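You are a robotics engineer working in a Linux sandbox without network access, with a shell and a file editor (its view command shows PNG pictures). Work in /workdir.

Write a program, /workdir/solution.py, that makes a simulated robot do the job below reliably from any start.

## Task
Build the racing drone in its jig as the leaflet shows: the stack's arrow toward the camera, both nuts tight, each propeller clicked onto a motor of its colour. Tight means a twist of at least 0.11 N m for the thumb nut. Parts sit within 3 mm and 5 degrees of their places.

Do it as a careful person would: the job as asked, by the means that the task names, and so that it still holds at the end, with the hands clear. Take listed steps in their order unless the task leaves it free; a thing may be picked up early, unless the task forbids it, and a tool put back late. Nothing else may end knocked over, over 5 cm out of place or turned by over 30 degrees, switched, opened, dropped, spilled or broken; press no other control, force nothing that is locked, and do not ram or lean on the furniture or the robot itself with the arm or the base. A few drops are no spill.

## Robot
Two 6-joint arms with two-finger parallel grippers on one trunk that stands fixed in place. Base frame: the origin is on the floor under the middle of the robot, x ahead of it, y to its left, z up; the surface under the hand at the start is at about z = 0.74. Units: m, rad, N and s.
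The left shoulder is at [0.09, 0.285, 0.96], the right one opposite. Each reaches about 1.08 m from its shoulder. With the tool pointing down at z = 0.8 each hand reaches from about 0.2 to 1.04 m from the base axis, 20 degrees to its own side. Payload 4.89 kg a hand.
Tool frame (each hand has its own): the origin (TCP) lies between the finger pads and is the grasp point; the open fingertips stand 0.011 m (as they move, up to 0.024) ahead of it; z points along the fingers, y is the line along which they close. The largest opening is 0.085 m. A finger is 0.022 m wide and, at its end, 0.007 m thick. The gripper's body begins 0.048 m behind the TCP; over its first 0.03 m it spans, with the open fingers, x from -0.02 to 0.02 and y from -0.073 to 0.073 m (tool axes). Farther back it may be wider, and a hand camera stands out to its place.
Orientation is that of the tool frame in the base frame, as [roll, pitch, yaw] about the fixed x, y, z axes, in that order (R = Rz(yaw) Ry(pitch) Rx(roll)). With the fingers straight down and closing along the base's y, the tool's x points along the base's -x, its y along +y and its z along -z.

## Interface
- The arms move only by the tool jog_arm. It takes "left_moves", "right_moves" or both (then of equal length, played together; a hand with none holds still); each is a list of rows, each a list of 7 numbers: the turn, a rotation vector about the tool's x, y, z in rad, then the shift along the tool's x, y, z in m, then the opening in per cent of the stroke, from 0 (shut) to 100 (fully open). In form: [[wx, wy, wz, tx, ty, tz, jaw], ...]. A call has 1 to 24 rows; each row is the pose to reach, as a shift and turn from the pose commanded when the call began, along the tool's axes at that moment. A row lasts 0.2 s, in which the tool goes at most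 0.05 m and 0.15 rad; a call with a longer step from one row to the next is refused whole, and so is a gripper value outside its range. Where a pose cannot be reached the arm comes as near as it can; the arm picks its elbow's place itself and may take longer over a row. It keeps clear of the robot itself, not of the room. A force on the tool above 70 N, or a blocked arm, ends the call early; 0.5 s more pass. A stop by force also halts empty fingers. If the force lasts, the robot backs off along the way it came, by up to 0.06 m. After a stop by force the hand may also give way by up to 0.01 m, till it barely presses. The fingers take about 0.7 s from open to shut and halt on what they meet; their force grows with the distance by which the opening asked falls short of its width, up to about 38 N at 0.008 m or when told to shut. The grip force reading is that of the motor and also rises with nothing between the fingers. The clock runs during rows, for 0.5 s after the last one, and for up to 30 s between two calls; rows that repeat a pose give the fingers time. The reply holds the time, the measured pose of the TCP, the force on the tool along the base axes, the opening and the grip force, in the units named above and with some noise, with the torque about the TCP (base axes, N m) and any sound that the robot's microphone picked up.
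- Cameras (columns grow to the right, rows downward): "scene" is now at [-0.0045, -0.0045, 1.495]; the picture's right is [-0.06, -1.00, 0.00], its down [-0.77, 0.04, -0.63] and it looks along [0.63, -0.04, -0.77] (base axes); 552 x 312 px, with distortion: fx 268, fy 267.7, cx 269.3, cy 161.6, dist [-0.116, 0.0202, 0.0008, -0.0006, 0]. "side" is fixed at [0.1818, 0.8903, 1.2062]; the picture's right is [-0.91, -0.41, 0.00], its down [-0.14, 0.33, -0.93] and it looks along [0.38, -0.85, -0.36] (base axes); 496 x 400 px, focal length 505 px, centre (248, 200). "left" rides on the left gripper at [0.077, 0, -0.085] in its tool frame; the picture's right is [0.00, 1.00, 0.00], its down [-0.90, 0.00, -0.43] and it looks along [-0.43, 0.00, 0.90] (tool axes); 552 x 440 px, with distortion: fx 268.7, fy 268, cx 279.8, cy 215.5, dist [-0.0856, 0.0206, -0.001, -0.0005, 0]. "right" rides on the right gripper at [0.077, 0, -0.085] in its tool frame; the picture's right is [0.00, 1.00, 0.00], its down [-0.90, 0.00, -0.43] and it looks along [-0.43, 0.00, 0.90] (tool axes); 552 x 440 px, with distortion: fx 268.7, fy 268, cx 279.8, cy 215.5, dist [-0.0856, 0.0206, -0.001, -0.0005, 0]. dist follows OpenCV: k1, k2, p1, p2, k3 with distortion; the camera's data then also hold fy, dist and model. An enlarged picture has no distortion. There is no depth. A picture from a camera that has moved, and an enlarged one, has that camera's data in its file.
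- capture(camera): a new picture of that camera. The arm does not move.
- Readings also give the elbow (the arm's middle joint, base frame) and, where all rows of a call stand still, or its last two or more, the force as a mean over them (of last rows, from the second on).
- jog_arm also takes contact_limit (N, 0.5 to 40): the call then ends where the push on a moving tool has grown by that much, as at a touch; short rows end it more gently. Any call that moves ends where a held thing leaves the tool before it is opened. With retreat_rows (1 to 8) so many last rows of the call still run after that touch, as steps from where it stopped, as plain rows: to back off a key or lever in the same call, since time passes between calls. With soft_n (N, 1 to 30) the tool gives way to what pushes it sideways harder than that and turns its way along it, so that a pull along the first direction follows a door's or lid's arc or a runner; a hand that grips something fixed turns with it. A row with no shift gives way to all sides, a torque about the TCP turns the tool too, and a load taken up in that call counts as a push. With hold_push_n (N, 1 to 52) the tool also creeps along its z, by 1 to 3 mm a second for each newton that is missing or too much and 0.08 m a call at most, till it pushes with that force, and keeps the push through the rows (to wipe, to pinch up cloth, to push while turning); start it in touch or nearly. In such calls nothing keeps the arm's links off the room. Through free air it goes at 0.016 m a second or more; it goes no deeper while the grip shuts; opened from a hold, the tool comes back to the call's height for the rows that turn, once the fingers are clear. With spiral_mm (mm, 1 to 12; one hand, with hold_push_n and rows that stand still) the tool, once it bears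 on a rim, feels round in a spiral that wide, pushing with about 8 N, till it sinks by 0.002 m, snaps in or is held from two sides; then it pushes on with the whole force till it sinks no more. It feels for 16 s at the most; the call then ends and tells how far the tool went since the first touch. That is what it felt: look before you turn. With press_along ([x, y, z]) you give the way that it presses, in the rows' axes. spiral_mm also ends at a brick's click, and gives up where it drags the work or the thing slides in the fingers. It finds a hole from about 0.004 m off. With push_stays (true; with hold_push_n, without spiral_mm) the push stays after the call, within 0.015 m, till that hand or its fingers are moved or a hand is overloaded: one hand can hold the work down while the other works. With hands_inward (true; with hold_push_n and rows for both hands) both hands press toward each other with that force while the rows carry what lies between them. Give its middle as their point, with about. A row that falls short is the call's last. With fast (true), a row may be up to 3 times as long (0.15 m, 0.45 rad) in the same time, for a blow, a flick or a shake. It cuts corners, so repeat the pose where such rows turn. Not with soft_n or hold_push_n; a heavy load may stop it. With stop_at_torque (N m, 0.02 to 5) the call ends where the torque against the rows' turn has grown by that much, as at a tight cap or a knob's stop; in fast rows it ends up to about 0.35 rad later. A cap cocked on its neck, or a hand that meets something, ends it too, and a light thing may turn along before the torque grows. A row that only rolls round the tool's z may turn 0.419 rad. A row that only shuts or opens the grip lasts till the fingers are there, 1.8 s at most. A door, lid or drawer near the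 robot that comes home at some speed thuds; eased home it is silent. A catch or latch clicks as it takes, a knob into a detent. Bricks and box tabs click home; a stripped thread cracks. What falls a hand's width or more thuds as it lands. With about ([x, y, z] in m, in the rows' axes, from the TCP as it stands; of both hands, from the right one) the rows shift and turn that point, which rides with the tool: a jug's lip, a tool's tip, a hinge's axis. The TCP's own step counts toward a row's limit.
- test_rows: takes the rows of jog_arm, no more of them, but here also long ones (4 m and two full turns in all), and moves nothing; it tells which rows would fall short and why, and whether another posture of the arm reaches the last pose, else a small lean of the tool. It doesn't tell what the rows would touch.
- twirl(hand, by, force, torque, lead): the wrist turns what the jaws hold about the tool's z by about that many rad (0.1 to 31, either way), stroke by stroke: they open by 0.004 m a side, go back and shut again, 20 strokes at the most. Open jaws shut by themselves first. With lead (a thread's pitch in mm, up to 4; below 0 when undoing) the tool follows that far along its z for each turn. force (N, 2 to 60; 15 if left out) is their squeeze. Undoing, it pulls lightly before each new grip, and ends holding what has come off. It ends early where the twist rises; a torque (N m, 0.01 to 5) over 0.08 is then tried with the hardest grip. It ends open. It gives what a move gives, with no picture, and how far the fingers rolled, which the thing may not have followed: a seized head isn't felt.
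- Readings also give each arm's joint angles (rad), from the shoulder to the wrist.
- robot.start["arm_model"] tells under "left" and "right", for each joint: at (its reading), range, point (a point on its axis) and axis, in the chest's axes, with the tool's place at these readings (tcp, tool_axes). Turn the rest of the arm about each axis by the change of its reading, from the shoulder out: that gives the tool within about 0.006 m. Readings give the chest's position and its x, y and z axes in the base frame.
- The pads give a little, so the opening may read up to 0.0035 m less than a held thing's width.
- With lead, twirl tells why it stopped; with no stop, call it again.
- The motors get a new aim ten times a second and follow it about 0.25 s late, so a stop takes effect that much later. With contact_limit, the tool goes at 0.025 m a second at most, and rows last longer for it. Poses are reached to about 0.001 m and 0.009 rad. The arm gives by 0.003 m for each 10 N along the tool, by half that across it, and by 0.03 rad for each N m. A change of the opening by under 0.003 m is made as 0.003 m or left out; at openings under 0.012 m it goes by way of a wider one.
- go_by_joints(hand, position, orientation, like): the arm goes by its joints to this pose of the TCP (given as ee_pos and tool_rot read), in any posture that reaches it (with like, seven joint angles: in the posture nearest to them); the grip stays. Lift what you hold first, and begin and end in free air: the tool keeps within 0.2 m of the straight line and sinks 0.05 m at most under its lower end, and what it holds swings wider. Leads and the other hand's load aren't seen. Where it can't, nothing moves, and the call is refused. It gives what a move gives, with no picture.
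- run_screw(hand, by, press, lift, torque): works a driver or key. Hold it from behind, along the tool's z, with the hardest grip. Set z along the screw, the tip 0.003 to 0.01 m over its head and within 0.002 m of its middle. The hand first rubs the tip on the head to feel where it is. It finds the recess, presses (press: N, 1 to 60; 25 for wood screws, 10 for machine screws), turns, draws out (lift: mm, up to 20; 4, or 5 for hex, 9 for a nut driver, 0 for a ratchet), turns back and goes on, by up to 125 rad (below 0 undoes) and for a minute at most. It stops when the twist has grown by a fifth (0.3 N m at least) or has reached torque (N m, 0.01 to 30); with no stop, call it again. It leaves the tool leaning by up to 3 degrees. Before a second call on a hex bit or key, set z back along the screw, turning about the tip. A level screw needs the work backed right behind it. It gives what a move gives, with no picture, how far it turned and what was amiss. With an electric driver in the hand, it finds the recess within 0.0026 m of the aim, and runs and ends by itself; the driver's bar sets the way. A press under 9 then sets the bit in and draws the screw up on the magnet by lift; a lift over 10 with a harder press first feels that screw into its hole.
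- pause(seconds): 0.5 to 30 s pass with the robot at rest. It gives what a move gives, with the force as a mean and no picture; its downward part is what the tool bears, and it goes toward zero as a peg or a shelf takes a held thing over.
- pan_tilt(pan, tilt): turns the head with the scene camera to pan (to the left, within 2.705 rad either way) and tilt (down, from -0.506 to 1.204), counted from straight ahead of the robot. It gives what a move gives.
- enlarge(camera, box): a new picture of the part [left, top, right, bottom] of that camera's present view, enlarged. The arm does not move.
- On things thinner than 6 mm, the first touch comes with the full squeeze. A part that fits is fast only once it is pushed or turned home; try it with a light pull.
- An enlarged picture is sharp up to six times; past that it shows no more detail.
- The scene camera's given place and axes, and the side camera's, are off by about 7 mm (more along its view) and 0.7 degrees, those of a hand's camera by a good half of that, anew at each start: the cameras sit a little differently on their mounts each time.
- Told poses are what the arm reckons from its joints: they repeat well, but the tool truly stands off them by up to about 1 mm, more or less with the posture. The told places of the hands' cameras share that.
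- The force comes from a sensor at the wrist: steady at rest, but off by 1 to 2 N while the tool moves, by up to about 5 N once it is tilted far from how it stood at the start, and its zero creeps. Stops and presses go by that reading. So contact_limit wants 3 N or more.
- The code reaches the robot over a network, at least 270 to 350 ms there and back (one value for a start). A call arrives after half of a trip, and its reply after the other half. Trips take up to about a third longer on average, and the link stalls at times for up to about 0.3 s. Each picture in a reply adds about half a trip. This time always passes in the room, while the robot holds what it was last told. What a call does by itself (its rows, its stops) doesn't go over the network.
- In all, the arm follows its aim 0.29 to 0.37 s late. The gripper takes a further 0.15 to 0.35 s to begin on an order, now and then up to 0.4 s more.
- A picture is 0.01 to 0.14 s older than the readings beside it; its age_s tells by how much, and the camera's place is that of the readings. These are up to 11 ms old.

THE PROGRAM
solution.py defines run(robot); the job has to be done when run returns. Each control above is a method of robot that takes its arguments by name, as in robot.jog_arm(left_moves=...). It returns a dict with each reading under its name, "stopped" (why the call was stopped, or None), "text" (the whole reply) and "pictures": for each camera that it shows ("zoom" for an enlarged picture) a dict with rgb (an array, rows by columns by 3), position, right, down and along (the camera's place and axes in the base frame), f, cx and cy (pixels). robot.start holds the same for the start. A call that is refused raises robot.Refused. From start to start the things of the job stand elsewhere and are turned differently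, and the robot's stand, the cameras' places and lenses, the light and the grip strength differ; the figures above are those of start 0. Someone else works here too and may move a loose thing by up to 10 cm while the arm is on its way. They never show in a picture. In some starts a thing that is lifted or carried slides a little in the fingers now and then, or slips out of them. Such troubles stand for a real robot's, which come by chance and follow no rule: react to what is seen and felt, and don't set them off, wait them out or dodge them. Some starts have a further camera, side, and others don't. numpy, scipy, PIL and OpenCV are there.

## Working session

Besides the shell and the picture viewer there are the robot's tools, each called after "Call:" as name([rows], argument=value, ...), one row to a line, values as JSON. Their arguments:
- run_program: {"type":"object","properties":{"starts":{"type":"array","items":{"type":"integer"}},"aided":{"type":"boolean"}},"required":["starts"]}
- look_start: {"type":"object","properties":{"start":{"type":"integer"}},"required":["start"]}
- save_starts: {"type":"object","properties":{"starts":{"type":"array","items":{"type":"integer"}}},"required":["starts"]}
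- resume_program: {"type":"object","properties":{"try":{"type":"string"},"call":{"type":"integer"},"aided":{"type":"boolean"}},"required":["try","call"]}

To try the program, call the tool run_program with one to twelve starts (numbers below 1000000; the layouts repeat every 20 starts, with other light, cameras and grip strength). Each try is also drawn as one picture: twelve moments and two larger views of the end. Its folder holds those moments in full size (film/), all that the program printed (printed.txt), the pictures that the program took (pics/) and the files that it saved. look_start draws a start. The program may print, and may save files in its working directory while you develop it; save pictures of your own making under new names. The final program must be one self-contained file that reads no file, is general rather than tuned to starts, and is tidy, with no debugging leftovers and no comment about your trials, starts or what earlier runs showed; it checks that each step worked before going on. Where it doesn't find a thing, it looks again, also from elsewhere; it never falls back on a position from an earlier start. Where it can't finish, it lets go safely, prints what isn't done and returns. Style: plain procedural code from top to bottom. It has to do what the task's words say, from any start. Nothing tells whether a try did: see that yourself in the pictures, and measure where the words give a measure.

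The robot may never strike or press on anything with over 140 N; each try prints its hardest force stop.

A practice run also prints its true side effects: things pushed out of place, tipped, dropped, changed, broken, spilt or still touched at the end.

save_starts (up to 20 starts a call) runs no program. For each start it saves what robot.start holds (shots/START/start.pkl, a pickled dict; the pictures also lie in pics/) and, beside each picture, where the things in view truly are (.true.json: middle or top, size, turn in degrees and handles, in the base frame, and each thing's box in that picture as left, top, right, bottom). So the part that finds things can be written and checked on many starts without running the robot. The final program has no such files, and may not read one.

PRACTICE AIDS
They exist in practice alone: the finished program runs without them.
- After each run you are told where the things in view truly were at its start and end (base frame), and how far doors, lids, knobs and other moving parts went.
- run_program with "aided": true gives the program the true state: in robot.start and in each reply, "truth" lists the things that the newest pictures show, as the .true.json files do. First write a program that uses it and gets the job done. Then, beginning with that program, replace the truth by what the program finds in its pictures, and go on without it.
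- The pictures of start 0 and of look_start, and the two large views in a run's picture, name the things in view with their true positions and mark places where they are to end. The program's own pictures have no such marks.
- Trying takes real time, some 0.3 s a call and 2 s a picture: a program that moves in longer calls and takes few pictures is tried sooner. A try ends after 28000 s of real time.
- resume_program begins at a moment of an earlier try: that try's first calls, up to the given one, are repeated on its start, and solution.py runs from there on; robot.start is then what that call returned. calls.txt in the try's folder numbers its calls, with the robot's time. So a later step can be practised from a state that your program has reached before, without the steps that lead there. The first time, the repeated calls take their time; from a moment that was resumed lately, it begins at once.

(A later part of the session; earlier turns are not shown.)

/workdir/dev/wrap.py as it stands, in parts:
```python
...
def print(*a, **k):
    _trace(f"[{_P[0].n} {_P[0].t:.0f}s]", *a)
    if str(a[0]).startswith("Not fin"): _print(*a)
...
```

Call:
run_program(starts=[116,117,118,119,120,121,122,123,124,125,126,127])

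```text
start 116: the program ran to its end; ended at 1182 s after 397 calls; force stops 0; side effects: none; picture: runs/036_start116/film.png
truly, at the start (base frame, m): red motor arm middle [0.445, 0.151, 0.756], turned 34.0 degrees; blue motor arm middle [0.467, 0.388, 0.756], turned -83.0 degrees; red motor arm middle [0.604, 0.225, 0.756], turned -180.0 degrees; blue motor arm middle [0.629, 0.38, 0.756], turned -69.0 degrees; mid plate middle [0.695, -0.268, 0.766], turned -151.0 degrees; top plate middle [0.771, -0.229, 0.754], turned -151.0 degrees; flight stack middle [0.537, 0.351, 0.746], turned 100.0 degrees; flight camera middle [0.411, 0.306, 0.751], turned 109.0 degrees; red racing propeller middle [0.417, -0.264, 0.761], turned 85.0 degrees; blue racing propeller middle [0.504, -0.279, 0.761], turned 78.0 degrees; red racing propeller middle [0.461, -0.272, 0.761], turned 83.0 degrees; blue racing propeller middle [0.548, -0.286, 0.761], turned 81.0 degrees; thumb nut middle [0.59, -0.151, 0.746], turned -19.0 degrees; thumb nut middle [0.371, 0.247, 0.746], turned -136.0 degrees; plate rest middle [0.73, -0.252, 0.746], turned -61.0 degrees; propeller stand middle [0.483, -0.275, 0.751], turned -99.0 degrees
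truly, at the end (base frame, m): red motor arm middle [0.632, -0.039, 0.771], turned -45.0 degrees; blue motor arm middle [0.631, 0.07, 0.771], turned 46.0 degrees; red motor arm middle [0.523, 0.068, 0.771], turned 136.0 degrees; blue motor arm middle [0.523, -0.039, 0.771], turned -135.0 degrees; mid plate middle [0.574, 0.015, 0.775], turned -90.0 degrees; top plate middle [0.577, 0.015, 0.792], turned -90.0 degrees; flight stack middle [0.577, 0.015, 0.77], turned -90.0 degrees; flight camera middle [0.513, 0.014, 0.775], turned -90.0 degrees; red racing propeller middle [0.668, -0.075, 0.785], turned -44.0 degrees; blue racing propeller middle [0.666, 0.107, 0.785], turned 46.0 degrees; red racing propeller middle [0.485, 0.104, 0.785], turned -44.0 degrees; blue racing propeller middle [0.487, -0.075, 0.785], turned 45.0 degrees; thumb nut middle [0.537, 0.015, 0.798], turned -77.0 degrees; thumb nut middle [0.617, 0.015, 0.798], turned 165.0 degrees; shirt tub middle [0.532, -0.765, 0.782], turned -180.0 degrees; propeller stand middle [0.483, -0.275, 0.751], turned -99.0 degrees
The blue arm is fitted.
The red arm is fitted.
The blue arm is fitted.
The red arm is fitted.
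The mid plate is fitted.
The stack is fitted.
The camera is fitted.
The top plate is fitted.
The nut is fitted.
The nut is fitted.
The blue propeller is fitted.
The red propeller is fitted.
The red propeller is fitted.
The blue propeller is fitted.
The drone is built.

start 117: the program ran to its end; ended at 1184 s after 421 calls; force stops 0; side effects: none; picture: runs/036_start117/film.png
truly, at the start (base frame, m): red motor arm middle [0.318, 0.029, 0.756], turned 105.0 degrees; blue motor arm middle [0.357, 0.28, 0.756], turned 111.0 degrees; red motor arm middle [0.673, 0.359, 0.756], turned -162.0 degrees; blue motor arm middle [0.491, 0.447, 0.756], turned 180.0 degrees; mid plate middle [0.556, -0.247, 0.766], turned -174.0 degrees; top plate middle [0.641, -0.24, 0.754], turned -174.0 degrees; flight stack middle [0.454, 0.2, 0.746], turned -90.0 degrees; flight camera middle [0.481, 0.268, 0.751], turned 93.0 degrees; red racing propeller middle [0.293, -0.189, 0.761], turned 99.0 degrees; blue racing propeller middle [0.38, -0.181, 0.761], turned 92.0 degrees; red racing propeller middle [0.336, -0.185, 0.761], turned 97.0 degrees; blue racing propeller middle [0.424, -0.177, 0.761], turned 95.0 degrees; thumb nut middle [0.358, 0.177, 0.746], turned -13.0 degrees; thumb nut middle [0.526, -0.136, 0.746], turned 8.0 degrees; bottom plate middle [0.471, 0.015, 0.776], turned -90.0 degrees; racing drone leaflet middle [0.764, 0.056, 0.873], turned -89.0 degrees
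truly, at the end (base frame, m): red motor arm middle [0.422, 0.069, 0.771], turned 136.0 degrees; blue motor arm middle [0.424, -0.039, 0.771], turned -134.0 degrees; red motor arm middle [0.532, -0.038, 0.771], turned -44.0 degrees; blue motor arm middle [0.531, 0.069, 0.771], turned 45.0 degrees; mid plate middle [0.474, 0.015, 0.775], turned -90.0 degrees; top plate middle [0.478, 0.015, 0.792], turned -90.0 degrees; flight stack middle [0.477, 0.015, 0.77], turned -90.0 degrees; flight camera middle [0.413, 0.015, 0.775], turned -90.0 degrees; red racing propeller middle [0.386, 0.105, 0.785], turned 136.0 degrees; blue racing propeller middle [0.568, 0.106, 0.785], turned 45.0 degrees; red racing propeller middle [0.569, -0.074, 0.785], turned -45.0 degrees; blue racing propeller middle [0.388, -0.076, 0.785], turned 46.0 degrees; thumb nut middle [0.437, 0.015, 0.798], turned -62.0 degrees; thumb nut middle [0.517, 0.015, 0.798], turned -31.0 degrees; shirt tub middle [0.432, -0.765, 0.782], turned -180.0 degrees
The blue arm is fitted.
The red arm is fitted.
The blue arm is fitted.
The red arm is fitted.
The mid plate is fitted.
The stack is fitted.
The camera is fitted.
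The top plate is fitted.
The nut is fitted.
The nut is fitted.
The blue propeller is fitted.
The red propeller is fitted.
The red propeller is fitted.
The blue propeller is fitted.
The drone is built.

start 118: the program ran to its end; ended at 1168 s after 407 calls; force stops 0; side effects: none; picture: runs/036_start118/film.png
truly, at the start (base frame, m): red motor arm middle [0.359, 0.249, 0.756], turned -74.0 degrees; blue motor arm middle [0.437, 0.243, 0.756], turned 92.0 degrees; red motor arm middle [0.617, 0.258, 0.756], turned -85.0 degrees; blue motor arm middle [0.389, 0.103, 0.756], turned 25.0 degrees; mid plate middle [0.613, -0.358, 0.766], turned -3.0 degrees; top plate middle [0.688, -0.319, 0.754], turned -173.0 degrees; flight stack middle [0.523, 0.12, 0.746], turned -72.0 degrees; flight camera middle [0.562, 0.324, 0.751], turned -128.0 degrees; red racing propeller middle [0.393, -0.368, 0.761], turned 117.0 degrees; blue racing propeller middle [0.474, -0.334, 0.761], turned 110.0 degrees; red racing propeller middle [0.433, -0.351, 0.761], turned 115.0 degrees; blue racing propeller middle [0.514, -0.316, 0.761], turned 113.0 degrees; thumb nut middle [0.354, -0.02, 0.746], turned 76.0 degrees; thumb nut middle [0.629, 0.11, 0.746], turned -12.0 degrees; plate rest middle [0.641, -0.325, 0.746], turned -83.0 degrees; bottom plate middle [0.522, -0.035, 0.776], turned -90.0 degrees
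truly, at the end (base frame, m): red motor arm middle [0.582, -0.088, 0.771], turned -44.0 degrees; blue motor arm middle [0.473, -0.088, 0.771], turned -136.0 degrees; red motor arm middle [0.473, 0.019, 0.771], turned 135.0 degrees; blue motor arm middle [0.581, 0.019, 0.771], turned 45.0 degrees; mid plate middle [0.524, -0.035, 0.775], turned -90.0 degrees; top plate middle [0.527, -0.035, 0.792], turned -90.0 degrees; flight stack middle [0.527, -0.035, 0.77], turned -90.0 degrees; flight camera middle [0.463, -0.035, 0.775], turned -90.0 degrees; red racing propeller middle [0.437, 0.055, 0.785], turned 136.0 degrees; blue racing propeller middle [0.436, -0.124, 0.785], turned -136.0 degrees; red racing propeller middle [0.619, -0.123, 0.785], turned 136.0 degrees; blue racing propeller middle [0.618, 0.056, 0.785], turned -134.0 degrees; thumb nut middle [0.567, -0.035, 0.798], turned 61.0 degrees; thumb nut middle [0.487, -0.035, 0.798], turned 167.0 degrees; shirt tub middle [0.482, -0.815, 0.782], turned -180.0 degrees; propeller stand middle [0.454, -0.342, 0.751], turned -67.0 degrees
The blue arm is fitted.
The red arm is fitted.
The blue arm is fitted.
The red arm is fitted.
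The mid plate is fitted.
The stack is fitted.
The camera is fitted.
The top plate is fitted.
The nut is fitted.
The nut is fitted.
The blue propeller is fitted.
The red propeller is fitted.
The red propeller is fitted.
The blue propeller is fitted.
The drone is built.

start 119: the program ran to its end; ended at 1187 s after 421 calls; force stops 0; side effects: none; picture: runs/036_start119/film.png
truly, at the start (base frame, m): red motor arm middle [0.246, 0.249, 0.756], turned 72.0 degrees; blue motor arm middle [0.526, 0.394, 0.756], turned 27.0 degrees; red motor arm middle [0.363, 0.32, 0.756], turned -104.0 degrees; blue motor arm middle [0.456, 0.267, 0.756], turned 72.0 degrees; mid plate middle [0.562, -0.193, 0.766], turned 154.0 degrees; top plate middle [0.637, -0.232, 0.754], turned 154.0 degrees; flight stack middle [0.253, 0.092, 0.746], turned -33.0 degrees; flight camera middle [0.329, 0.218, 0.751], turned -30.0 degrees; red racing propeller middle [0.319, -0.299, 0.761], turned 130.0 degrees; blue racing propeller middle [0.39, -0.248, 0.761], turned 123.0 degrees; red racing propeller middle [0.355, -0.273, 0.761], turned 128.0 degrees; blue racing propeller middle [0.426, -0.222, 0.761], turned 126.0 degrees; thumb nut middle [0.438, -0.124, 0.746], turned 50.0 degrees; thumb nut middle [0.441, 0.162, 0.746], turned 39.0 degrees; plate rest middle [0.595, -0.212, 0.746], turned -116.0 degrees; propeller stand middle [0.372, -0.261, 0.751], turned -54.0 degrees
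truly, at the end (base frame, m): red motor arm middle [0.373, 0.069, 0.771], turned 136.0 degrees; blue motor arm middle [0.374, -0.039, 0.771], turned -135.0 degrees; red motor arm middle [0.482, -0.038, 0.771], turned -44.0 degrees; blue motor arm middle [0.481, 0.07, 0.771], turned 45.0 degrees; mid plate middle [0.424, 0.015, 0.775], turned -90.0 degrees; top plate middle [0.428, 0.015, 0.792], turned 90.0 degrees; flight stack middle [0.427, 0.015, 0.77], turned -90.0 degrees; flight camera middle [0.363, 0.014, 0.775], turned -90.0 degrees; red racing propeller middle [0.519, -0.074, 0.785], turned 136.0 degrees; blue racing propeller middle [0.517, 0.107, 0.785], turned -134.0 degrees; red racing propeller middle [0.336, 0.105, 0.785], turned -44.0 degrees; blue racing propeller middle [0.337, -0.076, 0.785], turned -135.0 degrees; thumb nut middle [0.467, 0.015, 0.798], turned -16.0 degrees; thumb nut middle [0.387, 0.015, 0.798], turned -27.0 degrees; shirt tub middle [0.382, -0.765, 0.782], turned -180.0 degrees; propeller stand middle [0.372, -0.261, 0.751], turned -54.0 degrees
The blue arm is fitted.
The red arm is fitted.
The blue arm is fitted.
Looking for the red arm.
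The red arm is fitted.
The mid plate is fitted.
The stack is fitted.
The camera is fitted.
The top plate is fitted.
The nut is fitted.
The nut is fitted.
The blue propeller is fitted.
The red propeller is fitted.
The red propeller is fitted.
The blue propeller is fitted.
The drone is built.

start 120: the program ran to its end; ended at 1253 s after 420 calls; force stops 0; side effects: none; picture: runs/036_start120/film.png
truly, at the start (base frame, m): red motor arm middle [0.447, 0.276, 0.756], turned 100.0 degrees; blue motor arm middle [0.572, 0.277, 0.756], turned 79.0 degrees; red motor arm middle [0.647, 0.276, 0.756], turned 74.0 degrees; blue motor arm middle [0.612, 0.168, 0.756], turned 179.0 degrees; mid plate middle [0.748, -0.232, 0.766], turned 155.0 degrees; top plate middle [0.823, -0.233, 0.754], turned 152.0 degrees; flight stack middle [0.731, 0.32, 0.746], turned -130.0 degrees; flight camera middle [0.731, 0.41, 0.751], turned -21.0 degrees; red racing propeller middle [0.491, -0.209, 0.761], turned 84.0 degrees; blue racing propeller middle [0.578, -0.224, 0.761], turned 77.0 degrees; red racing propeller middle [0.535, -0.217, 0.761], turned 82.0 degrees; blue racing propeller middle [0.621, -0.232, 0.761], turned 80.0 degrees; thumb nut middle [0.499, 0.175, 0.746], turned -96.0 degrees; thumb nut middle [0.581, -0.322, 0.746], turned -139.0 degrees; bottom plate middle [0.621, 0.015, 0.776], turned -90.0 degrees; propeller stand middle [0.556, -0.221, 0.751], turned -100.0 degrees
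truly, at the end (base frame, m): red motor arm middle [0.573, 0.069, 0.771], turned 136.0 degrees; blue motor arm middle [0.573, -0.038, 0.771], turned -136.0 degrees; red motor arm middle [0.682, -0.038, 0.771], turned -44.0 degrees; blue motor arm middle [0.681, 0.07, 0.771], turned 45.0 degrees; mid plate middle [0.624, 0.015, 0.775], turned -90.0 degrees; top plate middle [0.627, 0.015, 0.792], turned 90.0 degrees; flight stack middle [0.627, 0.015, 0.77], turned -90.0 degrees; flight camera middle [0.563, 0.015, 0.775], turned -90.0 degrees; red racing propeller middle [0.719, -0.074, 0.785], turned -44.0 degrees; blue racing propeller middle [0.717, 0.107, 0.785], turned 45.0 degrees; red racing propeller middle [0.536, 0.105, 0.785], turned -44.0 degrees; blue racing propeller middle [0.536, -0.074, 0.785], turned 44.0 degrees; thumb nut middle [0.587, 0.015, 0.798], turned 176.0 degrees; thumb nut middle [0.667, 0.016, 0.798], turned -73.0 degrees; shirt tub middle [0.582, -0.765, 0.782], turned -180.0 degrees
The blue arm is fitted.
The red arm is fitted.
The blue arm is fitted.
The red arm is fitted.
The mid plate has left the fingers.
Looking for the mid plate.
The mid plate has left the fingers.
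Looking for the mid plate.
The mid plate is fitted.
The stack is fitted.
The camera is fitted.
The top plate is fitted.
The nut is fitted.
The nut is fitted.
The blue propeller is fitted.
The red propeller is fitted.
The red propeller is fitted.
The blue propeller is fitted.
The drone is built.

start 121: the program ran to its end; ended at 1330 s after 469 calls; force stops 0; side effects: none; picture: runs/036_start121/film.png
truly, at the start (base frame, m): red motor arm middle [0.369, 0.289, 0.756], turned -101.0 degrees; blue motor arm middle [0.622, 0.462, 0.756], turned -97.0 degrees; red motor arm middle [0.62, 0.345, 0.756], turned -177.0 degrees; blue motor arm middle [0.544, 0.228, 0.756], turned 111.0 degrees; mid plate middle [0.553, -0.171, 0.766], turned 3.0 degrees; top plate middle [0.633, -0.264, 0.754], turned 175.0 degrees; flight stack middle [0.493, 0.369, 0.746], turned 62.0 degrees; flight camera middle [0.396, 0.176, 0.751], turned 134.0 degrees; red racing propeller middle [0.299, -0.222, 0.761], turned 108.0 degrees; blue racing propeller middle [0.385, -0.201, 0.761], turned 101.0 degrees; red racing propeller middle [0.342, -0.211, 0.761], turned 106.0 degrees; blue racing propeller middle [0.427, -0.19, 0.761], turned 104.0 degrees; thumb nut middle [0.286, -0.022, 0.746], turned -80.0 degrees; thumb nut middle [0.293, 0.304, 0.746], turned -103.0 degrees; racing drone leaflet middle [0.744, 0.058, 0.873], turned -90.0 degrees; bottom plate middle [0.471, 0.015, 0.776], turned -90.0 degrees
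truly, at the end (base frame, m): red motor arm middle [0.531, -0.038, 0.771], turned -45.0 degrees; blue motor arm middle [0.423, -0.039, 0.771], turned -135.0 degrees; red motor arm middle [0.422, 0.068, 0.771], turned 137.0 degrees; blue motor arm middle [0.531, 0.07, 0.771], turned 45.0 degrees; mid plate middle [0.474, 0.015, 0.775], turned -90.0 degrees; top plate middle [0.477, 0.016, 0.792], turned 90.0 degrees; flight stack middle [0.477, 0.015, 0.77], turned -90.0 degrees; flight camera middle [0.413, 0.014, 0.775], turned -90.0 degrees; red racing propeller middle [0.385, 0.103, 0.785], turned 137.0 degrees; blue racing propeller middle [0.568, 0.106, 0.785], turned 45.0 degrees; red racing propeller middle [0.568, -0.075, 0.785], turned 135.0 degrees; blue racing propeller middle [0.387, -0.075, 0.785], turned -136.0 degrees; thumb nut middle [0.437, 0.015, 0.798], turned 168.0 degrees; thumb nut middle [0.517, 0.015, 0.798], turned -154.0 degrees; shirt tub middle [0.432, -0.765, 0.782], turned -180.0 degrees; plate rest middle [0.586, -0.26, 0.746], turned -95.0 degrees
The blue arm is fitted.
The red arm is fitted.
The blue arm is fitted.
The red arm is fitted.
Looking for the mid plate.
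The mid plate has left the fingers.
Looking for the mid plate.
The mid plate is fitted.
The stack is fitted.
Looking for the camera.
The camera is fitted.
The top plate is fitted.
The nut is fitted.
Looking for the nut.
The nut is fitted.
The blue propeller is fitted.
The red propeller is fitted.
The red propeller is fitted.
The blue propeller is fitted.
The drone is built.

start 122: the program ran to its end; ended at 1190 s after 430 calls; force stops 0; side effects: none; picture: runs/036_start122/film.png
truly, at the start (base frame, m): red motor arm middle [0.651, 0.124, 0.756], turned -159.0 degrees; blue motor arm middle [0.449, 0.192, 0.756], turned -66.0 degrees; red motor arm middle [0.602, 0.026, 0.756], turned -155.0 degrees; blue motor arm middle [0.745, 0.252, 0.756], turned -90.0 degrees; mid plate middle [0.615, -0.247, 0.766], turned -119.0 degrees; top plate middle [0.714, -0.398, 0.754], turned 174.0 degrees; flight stack middle [0.644, 0.239, 0.746], turned -40.0 degrees; flight camera middle [0.57, 0.278, 0.751], turned -28.0 degrees; red racing propeller middle [0.408, -0.373, 0.761], turned 75.0 degrees; blue racing propeller middle [0.491, -0.403, 0.761], turned 68.0 degrees; red racing propeller middle [0.449, -0.388, 0.761], turned 73.0 degrees; blue racing propeller middle [0.532, -0.417, 0.761], turned 71.0 degrees; thumb nut middle [0.594, -0.301, 0.746], turned 13.0 degrees; thumb nut middle [0.728, -0.085, 0.746], turned -107.0 degrees; plate rest middle [0.667, -0.394, 0.746], turned -96.0 degrees; bottom plate middle [0.572, -0.135, 0.776], turned -90.0 degrees
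truly, at the end (base frame, m): red motor arm middle [0.523, -0.081, 0.771], turned 136.0 degrees; blue motor arm middle [0.524, -0.189, 0.771], turned -135.0 degrees; red motor arm middle [0.631, -0.188, 0.771], turned -45.0 degrees; blue motor arm middle [0.631, -0.08, 0.771], turned 45.0 degrees; mid plate middle [0.574, -0.135, 0.775], turned -90.0 degrees; top plate middle [0.578, -0.135, 0.792], turned -90.0 degrees; flight stack middle [0.577, -0.135, 0.77], turned -90.0 degrees; flight camera middle [0.513, -0.135, 0.775], turned -90.0 degrees; red racing propeller middle [0.668, -0.225, 0.785], turned -45.0 degrees; blue racing propeller middle [0.668, -0.044, 0.785], turned 46.0 degrees; red racing propeller middle [0.485, -0.046, 0.785], turned -43.0 degrees; blue racing propeller middle [0.488, -0.225, 0.785], turned 45.0 degrees; thumb nut middle [0.617, -0.134, 0.798], turned 1.0 degrees; thumb nut middle [0.537, -0.135, 0.798], turned 179.0 degrees; propeller stand middle [0.469, -0.395, 0.751], turned -109.0 degrees; plate rest middle [0.667, -0.394, 0.746], turned -96.0 degrees
The blue arm is fitted.
The red arm is fitted.
The blue arm is fitted.
The red arm is fitted.
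Looking for the mid plate.
The mid plate is fitted.
The stack is fitted.
The camera is fitted.
The top plate is fitted.
The nut is fitted.
The nut is fitted.
The blue propeller is fitted.
The red propeller is fitted.
The red propeller is fitted.
The blue propeller is fitted.
The drone is built.

start 123: the program ran to its end; ended at 1197 s after 413 calls; force stops 0; side effects: none; picture: runs/036_start123/film.png
truly, at the start (base frame, m): red motor arm middle [0.777, 0.315, 0.756], turned -130.0 degrees; blue motor arm middle [0.379, 0.153, 0.756], turned 96.0 degrees; red motor arm middle [0.636, 0.16, 0.756], turned 74.0 degrees; blue motor arm middle [0.506, 0.119, 0.756], turned -10.0 degrees; mid plate middle [0.671, -0.358, 0.766], turned 171.0 degrees; top plate middle [0.754, -0.375, 0.754], turned 171.0 degrees; flight stack middle [0.718, 0.073, 0.746], turned -72.0 degrees; flight camera middle [0.547, 0.32, 0.751], turned -39.0 degrees; red racing propeller middle [0.437, -0.345, 0.761], turned 95.0 degrees; blue racing propeller middle [0.525, -0.343, 0.761], turned 88.0 degrees; red racing propeller middle [0.481, -0.344, 0.761], turned 93.0 degrees; blue racing propeller middle [0.569, -0.342, 0.761], turned 91.0 degrees; thumb nut middle [0.406, -0.444, 0.746], turned -48.0 degrees; thumb nut middle [0.505, -0.436, 0.746], turned 139.0 degrees; plate rest middle [0.708, -0.367, 0.746], turned -99.0 degrees; propeller stand middle [0.503, -0.343, 0.751], turned -89.0 degrees
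truly, at the end (base frame, m): red motor arm middle [0.523, -0.031, 0.771], turned 136.0 degrees; blue motor arm middle [0.631, -0.03, 0.771], turned 46.0 degrees; red motor arm middle [0.632, -0.138, 0.771], turned -44.0 degrees; blue motor arm middle [0.524, -0.139, 0.771], turned -135.0 degrees; mid plate middle [0.574, -0.085, 0.775], turned -90.0 degrees; top plate middle [0.578, -0.085, 0.792], turned 90.0 degrees; flight stack middle [0.577, -0.085, 0.77], turned -90.0 degrees; flight camera middle [0.513, -0.085, 0.775], turned -90.0 degrees; red racing propeller middle [0.485, 0.004, 0.785], turned 137.0 degrees; blue racing propeller middle [0.488, -0.175, 0.785], turned -135.0 degrees; red racing propeller middle [0.669, -0.174, 0.785], turned 136.0 degrees; blue racing propeller middle [0.667, 0.006, 0.785], turned -134.0 degrees; thumb nut middle [0.537, -0.085, 0.798], turned -39.0 degrees; thumb nut middle [0.617, -0.085, 0.798], turned 155.0 degrees; shirt tub middle [0.532, -0.865, 0.782], turned -180.0 degrees; propeller stand middle [0.503, -0.343, 0.751], turned -89.0 degrees
The blue arm is fitted.
The red arm is fitted.
The blue arm is fitted.
The red arm is fitted.
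The mid plate has left the fingers.
Looking for the mid plate.
The mid plate is fitted.
The stack is fitted.
The camera is fitted.
The top plate is fitted.
The nut is fitted.
The nut is fitted.
The blue propeller is fitted.
The red propeller is fitted.
The red propeller is fitted.
The blue propeller is fitted.
The drone is built.

start 124: the program ran to its end; ended at 1707 s after 467 calls; force stops 0; side effects: none; picture: runs/036_start124/film.png
truly, at the start (base frame, m): red motor arm middle [0.465, 0.213, 0.756], turned -101.0 degrees; blue motor arm middle [0.538, 0.381, 0.756], turned -104.0 degrees; red motor arm middle [0.599, 0.176, 0.756], turned -38.0 degrees; blue motor arm middle [0.745, 0.354, 0.756], turned -179.0 degrees; mid plate middle [0.631, -0.292, 0.766], turned 151.0 degrees; top plate middle [0.704, -0.335, 0.754], turned 151.0 degrees; flight stack middle [0.406, 0.374, 0.746], turned 13.0 degrees; flight camera middle [0.346, 0.091, 0.751], turned -179.0 degrees; red racing propeller middle [0.366, -0.256, 0.761], turned 76.0 degrees; blue racing propeller middle [0.45, -0.283, 0.761], turned 69.0 degrees; red racing propeller middle [0.408, -0.269, 0.761], turned 74.0 degrees; blue racing propeller middle [0.491, -0.297, 0.761], turned 72.0 degrees; thumb nut middle [0.335, -0.027, 0.746], turned -55.0 degrees; thumb nut middle [0.528, -0.364, 0.746], turned 144.0 degrees; bottom plate middle [0.522, -0.035, 0.776], turned -90.0 degrees; racing drone leaflet middle [0.783, 0.06, 0.873], turned -93.0 degrees
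truly, at the end (base frame, m): red motor arm middle [0.473, 0.018, 0.771], turned 136.0 degrees; blue motor arm middle [0.582, 0.019, 0.771], turned 45.0 degrees; red motor arm middle [0.582, -0.089, 0.771], turned -45.0 degrees; blue motor arm middle [0.473, -0.088, 0.771], turned -136.0 degrees; mid plate middle [0.524, -0.035, 0.775], turned -90.0 degrees; top plate middle [0.527, -0.035, 0.792], turned 90.0 degrees; flight stack middle [0.527, -0.035, 0.77], turned -90.0 degrees; flight camera middle [0.463, -0.035, 0.775], turned -91.0 degrees; red racing propeller middle [0.435, 0.054, 0.785], turned -44.0 degrees; blue racing propeller middle [0.618, 0.055, 0.785], turned 45.0 degrees; red racing propeller middle [0.619, -0.125, 0.785], turned -44.0 degrees; blue racing propeller middle [0.435, -0.124, 0.785], turned 44.0 degrees; thumb nut middle [0.567, -0.035, 0.798], turned -62.0 degrees; thumb nut middle [0.487, -0.035, 0.798], turned 90.0 degrees; shirt tub middle [0.482, -0.815, 0.782], turned -180.0 degrees; propeller stand middle [0.428, -0.276, 0.751], turned -108.0 degrees
Looking for the blue arm.
The blue arm is fitted.
Looking for the red arm.
The red arm is fitted.
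The blue arm has left the fingers.
Looking for the blue arm.
The blue arm is fitted.
The red arm is fitted.
The mid plate is fitted.
The stack is fitted.
Looking for the camera.
The camera is fitted.
The top plate is fitted.
The nut is fitted.
The nut is fitted.
The blue propeller is fitted.
The red propeller is fitted.
The red propeller is fitted.
The blue propeller is fitted.
The drone is built.

start 125: the program ran to its end; ended at 1167 s after 388 calls; force stops 0; side effects: none; picture: runs/036_start125/film.png
truly, at the start (base frame, m): red motor arm middle [0.544, 0.3, 0.756], turned 162.0 degrees; blue motor arm middle [0.392, 0.153, 0.756], turned 90.0 degrees; red motor arm middle [0.351, 0.316, 0.756], turned -167.0 degrees; blue motor arm middle [0.447, 0.161, 0.756], turned 96.0 degrees; mid plate middle [0.579, -0.368, 0.766], turned -180.0 degrees; top plate middle [0.664, -0.371, 0.754], turned -180.0 degrees; flight stack middle [0.321, 0.164, 0.746], turned -90.0 degrees; flight camera middle [0.551, 0.15, 0.751], turned -93.0 degrees; red racing propeller middle [0.347, -0.412, 0.761], turned 109.0 degrees; blue racing propeller middle [0.432, -0.39, 0.761], turned 102.0 degrees; red racing propeller middle [0.39, -0.401, 0.761], turned 107.0 degrees; blue racing propeller middle [0.475, -0.379, 0.761], turned 105.0 degrees; thumb nut middle [0.471, 0.059, 0.746], turned -59.0 degrees; thumb nut middle [0.569, -0.263, 0.746], turned 85.0 degrees; racing drone leaflet middle [0.712, -0.04, 0.873], turned -91.0 degrees; bottom plate middle [0.472, -0.085, 0.776], turned -90.0 degrees
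truly, at the end (base frame, m): red motor arm middle [0.532, -0.138, 0.771], turned -44.0 degrees; blue motor arm middle [0.423, -0.138, 0.771], turned -136.0 degrees; red motor arm middle [0.423, -0.031, 0.771], turned 136.0 degrees; blue motor arm middle [0.531, -0.03, 0.771], turned 45.0 degrees; mid plate middle [0.474, -0.085, 0.775], turned -90.0 degrees; top plate middle [0.477, -0.085, 0.792], turned -90.0 degrees; flight stack middle [0.477, -0.085, 0.77], turned -90.0 degrees; flight camera middle [0.413, -0.085, 0.775], turned -90.0 degrees; red racing propeller middle [0.569, -0.174, 0.785], turned 137.0 degrees; blue racing propeller middle [0.567, 0.006, 0.785], turned -134.0 degrees; red racing propeller middle [0.386, 0.004, 0.785], turned 136.0 degrees; blue racing propeller middle [0.386, -0.174, 0.785], turned -136.0 degrees; thumb nut middle [0.517, -0.085, 0.798], turned -43.0 degrees; thumb nut middle [0.437, -0.085, 0.798], turned 81.0 degrees; propeller stand middle [0.412, -0.395, 0.751], turned -75.0 degrees; shirt tub middle [0.432, -0.865, 0.782], turned -180.0 degrees
The blue arm is fitted.
The red arm is fitted.
The blue arm is fitted.
The red arm is fitted.
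The mid plate is fitted.
The stack is fitted.
The camera is fitted.
The top plate is fitted.
The nut is fitted.
The nut is fitted.
The blue propeller is fitted.
The red propeller is fitted.
The red propeller is fitted.
The blue propeller is fitted.
The drone is built.

start 126: the program ran to its end; ended at 1205 s after 401 calls; force stops 0; side effects: none; picture: runs/036_start126/film.png
truly, at the start (base frame, m): red motor arm middle [0.338, 0.15, 0.756], turned 74.0 degrees; blue motor arm middle [0.401, 0.378, 0.756], turned -143.0 degrees; red motor arm middle [0.712, 0.343, 0.756], turned -118.0 degrees; blue motor arm middle [0.467, 0.201, 0.756], turned -50.0 degrees; mid plate middle [0.61, -0.358, 0.766], turned 42.0 degrees; top plate middle [0.677, -0.299, 0.754], turned -152.0 degrees; flight stack middle [0.356, 0.006, 0.746], turned -131.0 degrees; flight camera middle [0.586, 0.123, 0.751], turned -59.0 degrees; red racing propeller middle [0.367, -0.305, 0.761], turned 94.0 degrees; blue racing propeller middle [0.455, -0.305, 0.761], turned 87.0 degrees; red racing propeller middle [0.411, -0.305, 0.761], turned 92.0 degrees; blue racing propeller middle [0.499, -0.305, 0.761], turned 90.0 degrees; thumb nut middle [0.514, -0.201, 0.746], turned -50.0 degrees; thumb nut middle [0.656, 0.088, 0.746], turned -21.0 degrees; plate rest middle [0.636, -0.321, 0.746], turned -62.0 degrees; bottom plate middle [0.522, -0.035, 0.776], turned -90.0 degrees
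truly, at the end (base frame, m): red motor arm middle [0.581, -0.089, 0.771], turned -45.0 degrees; blue motor arm middle [0.582, 0.019, 0.771], turned 45.0 degrees; red motor arm middle [0.473, 0.019, 0.771], turned 135.0 degrees; blue motor arm middle [0.473, -0.088, 0.771], turned -135.0 degrees; mid plate middle [0.524, -0.035, 0.775], turned -90.0 degrees; top plate middle [0.527, -0.035, 0.792], turned -90.0 degrees; flight stack middle [0.527, -0.035, 0.77], turned -90.0 degrees; flight camera middle [0.463, -0.035, 0.775], turned -90.0 degrees; red racing propeller middle [0.437, 0.055, 0.785], turned 135.0 degrees; blue racing propeller middle [0.436, -0.125, 0.785], turned 44.0 degrees; red racing propeller middle [0.618, -0.125, 0.785], turned 135.0 degrees; blue racing propeller middle [0.618, 0.055, 0.785], turned -135.0 degrees; thumb nut middle [0.487, -0.035, 0.798], turned -71.0 degrees; thumb nut middle [0.567, -0.035, 0.798], turned -85.0 degrees; shirt tub middle [0.482, -0.815, 0.782], turned -180.0 degrees; propeller stand middle [0.432, -0.305, 0.751], turned -90.0 degrees
The blue arm has left the fingers.
Looking for the blue arm.
The blue arm is fitted.
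The red arm is fitted.
The blue arm is fitted.
The red arm is fitted.
The mid plate is fitted.
The stack is fitted.
The camera is fitted.
The top plate is fitted.
The nut is fitted.
The nut is fitted.
The blue propeller is fitted.
The red propeller is fitted.
The red propeller is fitted.
The blue propeller is fitted.
The drone is built.

start 127: the program ran to its end; ended at 1164 s after 393 calls; force stops 0; side effects: none; picture: runs/036_start127/film.png
truly, at the start (base frame, m): red motor arm middle [0.651, 0.314, 0.756], turned -17.0 degrees; blue motor arm middle [0.359, 0.331, 0.756], turned 171.0 degrees; red motor arm middle [0.501, 0.188, 0.756], turned 70.0 degrees; blue motor arm middle [0.323, 0.215, 0.756], turned -105.0 degrees; mid plate middle [0.594, -0.348, 0.766], turned -2.0 degrees; top plate middle [0.702, -0.309, 0.754], turned 175.0 degrees; flight stack middle [0.594, 0.229, 0.746], turned -90.0 degrees; flight camera middle [0.407, 0.248, 0.751], turned 89.0 degrees; red racing propeller middle [0.329, -0.295, 0.761], turned 87.0 degrees; blue racing propeller middle [0.416, -0.306, 0.761], turned 80.0 degrees; red racing propeller middle [0.372, -0.3, 0.761], turned 85.0 degrees; blue racing propeller middle [0.46, -0.311, 0.761], turned 83.0 degrees; thumb nut middle [0.309, -0.073, 0.746], turned 46.0 degrees; thumb nut middle [0.306, -0.111, 0.746], turned 4.0 degrees; racing drone leaflet middle [0.761, 0.015, 0.873], turned -90.0 degrees; plate rest middle [0.655, -0.305, 0.746], turned -95.0 degrees
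truly, at the end (base frame, m): red motor arm middle [0.532, -0.088, 0.771], turned -44.0 degrees; blue motor arm middle [0.531, 0.02, 0.771], turned 45.0 degrees; red motor arm middle [0.423, 0.019, 0.771], turned 135.0 degrees; blue motor arm middle [0.424, -0.089, 0.771], turned -135.0 degrees; mid plate middle [0.474, -0.035, 0.775], turned -90.0 degrees; top plate middle [0.477, -0.035, 0.792], turned 90.0 degrees; flight stack middle [0.477, -0.035, 0.77], turned -91.0 degrees; flight camera middle [0.413, -0.034, 0.775], turned -91.0 degrees; red racing propeller middle [0.569, -0.124, 0.785], turned -44.0 degrees; blue racing propeller middle [0.568, 0.056, 0.785], turned 45.0 degrees; red racing propeller middle [0.386, 0.055, 0.785], turned -45.0 degrees; blue racing propeller middle [0.388, -0.125, 0.785], turned 45.0 degrees; thumb nut middle [0.517, -0.035, 0.798], turned -7.0 degrees; thumb nut middle [0.437, -0.035, 0.798], turned -68.0 degrees; shirt tub middle [0.432, -0.815, 0.782], turned -180.0 degrees; propeller stand middle [0.393, -0.303, 0.751], turned -97.0 degrees
The blue arm is fitted.
The red arm is fitted.
The blue arm is fitted.
The red arm is fitted.
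The mid plate is fitted.
The stack is fitted.
The camera is fitted.
The top plate is fitted.
The nut is fitted.
The nut is fitted.
The blue propeller is fitted.
The red propeller is fitted.
The red propeller is fitted.
The blue propeller is fitted.
The drone is built.
```

```bash
cd /workdir; cat > /tmp/chk.py <<'EOF'
import numpy as np
# per start: drone centre; 4 arms (colour,x,y,yaw); 4 props; mid, top, stack, camera (x,y,yaw); nuts (x,y)
D={
116:((577.3,15),"r632,-39,-45 b631,70,46 r523,68,136 b523,-39,-135","r668,-75,-44 b666,107,46 r485,104,-44 b487,-75,45","574,15,-90 577,15,-90 577,15,-90 513,14,-90","537,15 617,15"),
117:((477.3,15),"r422,69,136 b424,-39,-134 r532,-38,-44 b531,69,45","r386,105,136 b568,106,45 r569,-74,-45 b388,-76,46","474,15,-90 478,15,-90 477,15,-90 413,15,-90","437,15 517,15"),
118:((527.3,-35),"r582,-88,-44 b473,-88,-136 r473,19,135 b581,19,45","r437,55,136 b436,-124,-136 r619,-123,136 b618,56,-134","524,-35,-90 527,-35,-90 527,-35,-90 463,-35,-90","567,-35 487,-35"),
119:((427.3,15),"r373,69,136 b374,-39,-135 r482,-38,-44 b481,70,45","r519,-74,136 b517,107,-134 r336,105,-44 b337,-76,-135","424,15,-90 428,15,90 427,15,-90 363,14,-90","467,15 387,15"),
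120:((627.3,15),"r573,69,136 b573,-38,-136 r682,-38,-44 b681,70,45","r719,-74,-44 b717,107,45 r536,105,-44 b536,-74,44","624,15,-90 627,15,90 627,15,-90 563,15,-90","587,15 667,16"),
121:((477.3,15),"r531,-38,-45 b423,-39,-135 r422,68,137 b531,70,45","r385,103,137 b568,106,45 r568,-75,135 b387,-75,-136","474,15,-90 477,16,90 477,15,-90 413,14,-90","437,15 517,15"),
122:((577.3,-135),"r523,-81,136 b524,-189,-135 r631,-188,-45 b631,-80,45","r668,-225,-45 b668,-44,46 r485,-46,-43 b488,-225,45","574,-135,-90 578,-135,-90 577,-135,-90 513,-135,-90","617,-134 537,-135"),
123:((577.3,-85),"r523,-31,136 b631,-30,46 r632,-138,-44 b524,-139,-135","r485,4,137 b488,-175,-135 r669,-174,136 b667,6,-134","574,-85,-90 578,-85,90 577,-85,-90 513,-85,-90","537,-85 617,-85"),
124:((527.3,-35),"r473,18,136 b582,19,45 r582,-89,-45 b473,-88,-136","r435,54,-44 b618,55,45 r619,-125,-44 b435,-124,44","524,-35,-90 527,-35,90 527,-35,-90 463,-35,-91","567,-35 487,-35"),
125:((477.3,-85),"r532,-138,-44 b423,-138,-136 r423,-31,136 b531,-30,45","r569,-174,137 b567,6,-134 r386,4,136 b386,-174,-136","474,-85,-90 477,-85,-90 477,-85,-90 413,-85,-90","517,-85 437,-85"),
126:((527.3,-35),"r581,-89,-45 b582,19,45 r473,19,135 b473,-88,-135","r437,55,135 b436,-125,44 r618,-125,135 b618,55,-135","524,-35,-90 527,-35,-90 527,-35,-90 463,-35,-90","487,-35 567,-35"),
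127:((477.3,-35),"r532,-88,-44 b531,20,45 r423,19,135 b424,-89,-135","r569,-124,-44 b568,56,45 r386,55,-45 b388,-125,45","474,-35,-90 477,-35,90 477,-35,-91 413,-34,-91","517,-35 437,-35")}
for s,(c,A,P,M,N) in D.items():
    c=np.array(c); out=[]
    for txt,R,per in ((A,76.5,360),(P,128,180)):
        d=a=0
        for t in txt.split():
            x,y,w=map(float,t[1:].split(',')); q=np.sign(np.array([x,y])-c); assert (q[0]*q[1]>0)==(t[0]=='b')
            d=max(d,np.linalg.norm([x,y]-c-q*R/2**.5)); a=max(a,abs((w-np.degrees(np.arctan2(q[1],q[0]))+per/2)%per-per/2))
        out+=[round(d,1),round(a)]
    d=a=0
    for t,dx,per in zip(M.split(),(-3,0,0,-64.2),(360,180,360,360)):
        x,y,w=map(float,t.split(',')); d=max(d,np.linalg.norm([x,y]-c-(dx,0))); a=max(a,abs((w+90+per/2)%per-per/2))
    n=max(np.linalg.norm(np.abs(np.array(t.split(','),float)-c)-(40,0)) for t in N.split())
    print(s,'arms %.1f mm %d deg | props %.1f mm %d deg'%tuple(out),'| body %.1f mm %d deg | nuts %.1f mm'%(d,a,n))
EOF
python3 /tmp/chk.py; python3 - <<'EOF'
import cv2,glob,numpy as np
t=[]
for s in range(116,128):
    im=cv2.imread(sorted(glob.glob(f'/workdir/runs/036_start{s}/film/*.png'))[-1]); t.append(cv2.putText(cv2.resize(im,(620,350)),str(s),(5,24),0,0.8,(0,0,255),2))
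cv2.imwrite('/tmp/m6.png',np.vstack([np.hstack(t[i:i+3]) for i in range(0,12,3)]))
EOF
md5sum solution.py runs/036_start127/solution.py; grep -h "left the fingers\|missed\|Not fin" runs/036_*/printed.txt | sort | uniq -c
```

```text
116 arms 1.1 mm 1 deg | props 2.3 mm 1 deg | body 1.0 mm 0 deg | nuts 0.3 mm
117 arms 1.3 mm 1 deg | props 1.9 mm 1 deg | body 0.7 mm 0 deg | nuts 0.3 mm
118 arms 1.3 mm 1 deg | props 2.8 mm 1 deg | body 0.3 mm 0 deg | nuts 0.3 mm
119 arms 1.3 mm 1 deg | props 1.9 mm 1 deg | body 1.0 mm 0 deg | nuts 0.3 mm
120 arms 1.3 mm 1 deg | props 1.9 mm 1 deg | body 0.3 mm 0 deg | nuts 1.0 mm
121 arms 1.6 mm 2 deg | props 3.1 mm 2 deg | body 1.0 mm 0 deg | nuts 0.3 mm
122 arms 1.2 mm 1 deg | props 2.3 mm 2 deg | body 0.7 mm 0 deg | nuts 1.0 mm
123 arms 1.3 mm 1 deg | props 2.3 mm 2 deg | body 0.7 mm 0 deg | nuts 0.3 mm
124 arms 1.1 mm 1 deg | props 2.3 mm 1 deg | body 0.3 mm 1 deg | nuts 0.3 mm
125 arms 1.3 mm 1 deg | props 1.9 mm 2 deg | body 0.3 mm 0 deg | nuts 0.3 mm
126 arms 1.1 mm 0 deg | props 0.9 mm 1 deg | body 0.3 mm 0 deg | nuts 0.3 mm
127 arms 1.3 mm 1 deg | props 1.9 mm 1 deg | body 1.0 mm 1 deg | nuts 0.3 mm
7fad894e196cce9044dd021e8ee03c37  solution.py
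7fad894e196cce9044dd021e8ee03c37  runs/036_start127/solution.py
      2 The blue arm has left the fingers.
      4 The mid plate has left the fingers.
```

View /tmp/m6.png

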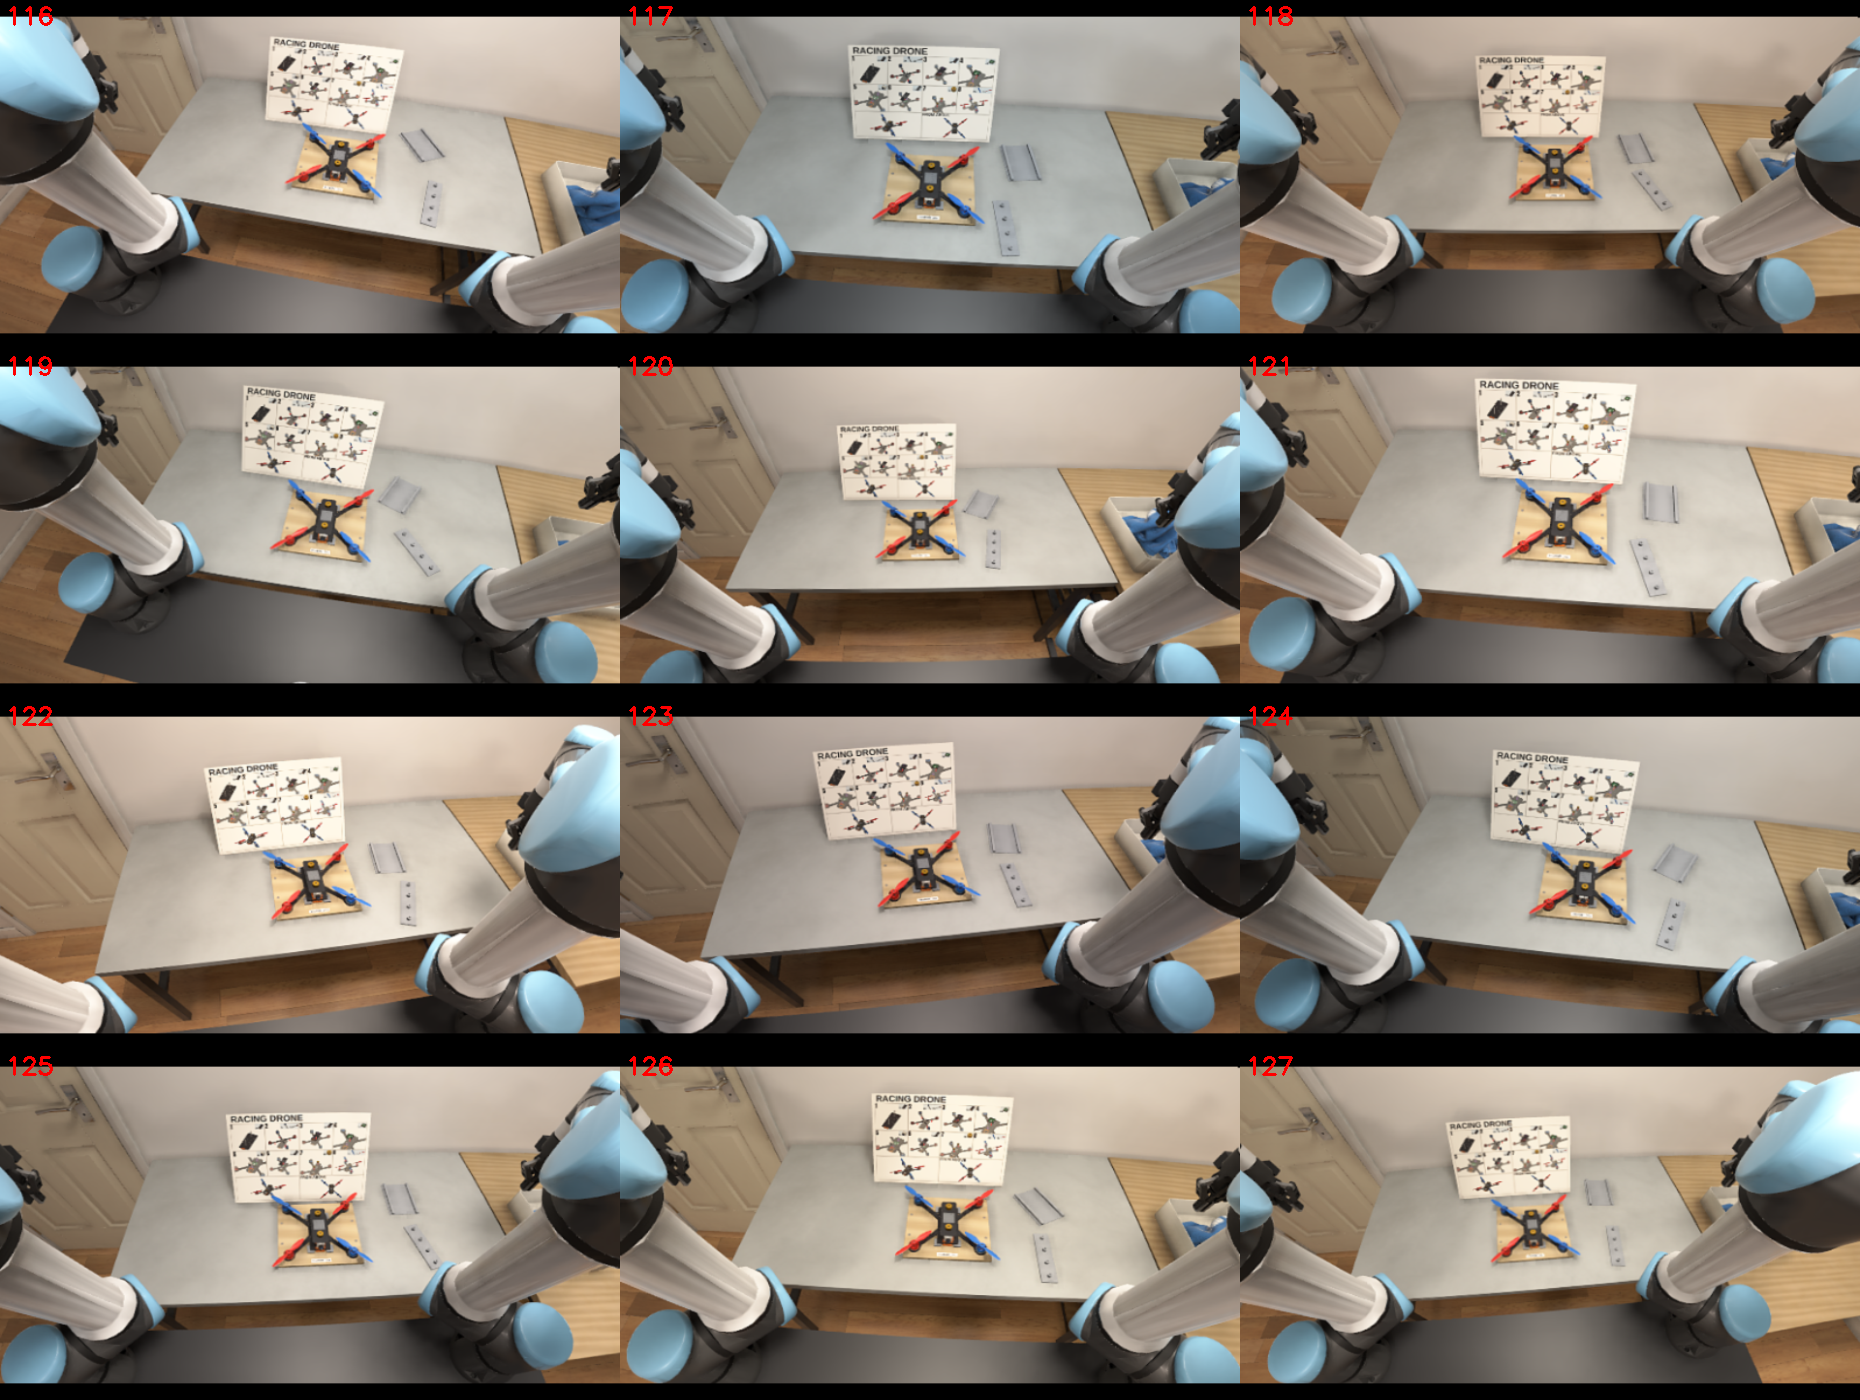

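```bash
cd /workdir; md5sum solution.py final_candidate.py; python3 -m py_compile solution.py && echo compiles; wc -l solution.py; grep -nE "open\(|pickle|truth|imwrite|np\.save|np\.load|\.save\(" solution.py; echo "--- comments on trials?"; grep -niE "#.*(start [0-9]|trial|earlier run|debug|todo)" solution.py; ls -d */ | head -30
```

```text
7fad894e196cce9044dd021e8ee03c37  solution.py
7fad894e196cce9044dd021e8ee03c37  final_candidate.py
compiles
2027 solution.py
--- comments on trials?
__pycache__/
bak1/
bak10/
bak2/
bak3/
bak4/
bak5/
bak6/
bak7/
bak8/
bak9/
dev/
pics/
runs/
shots/
start0/
```

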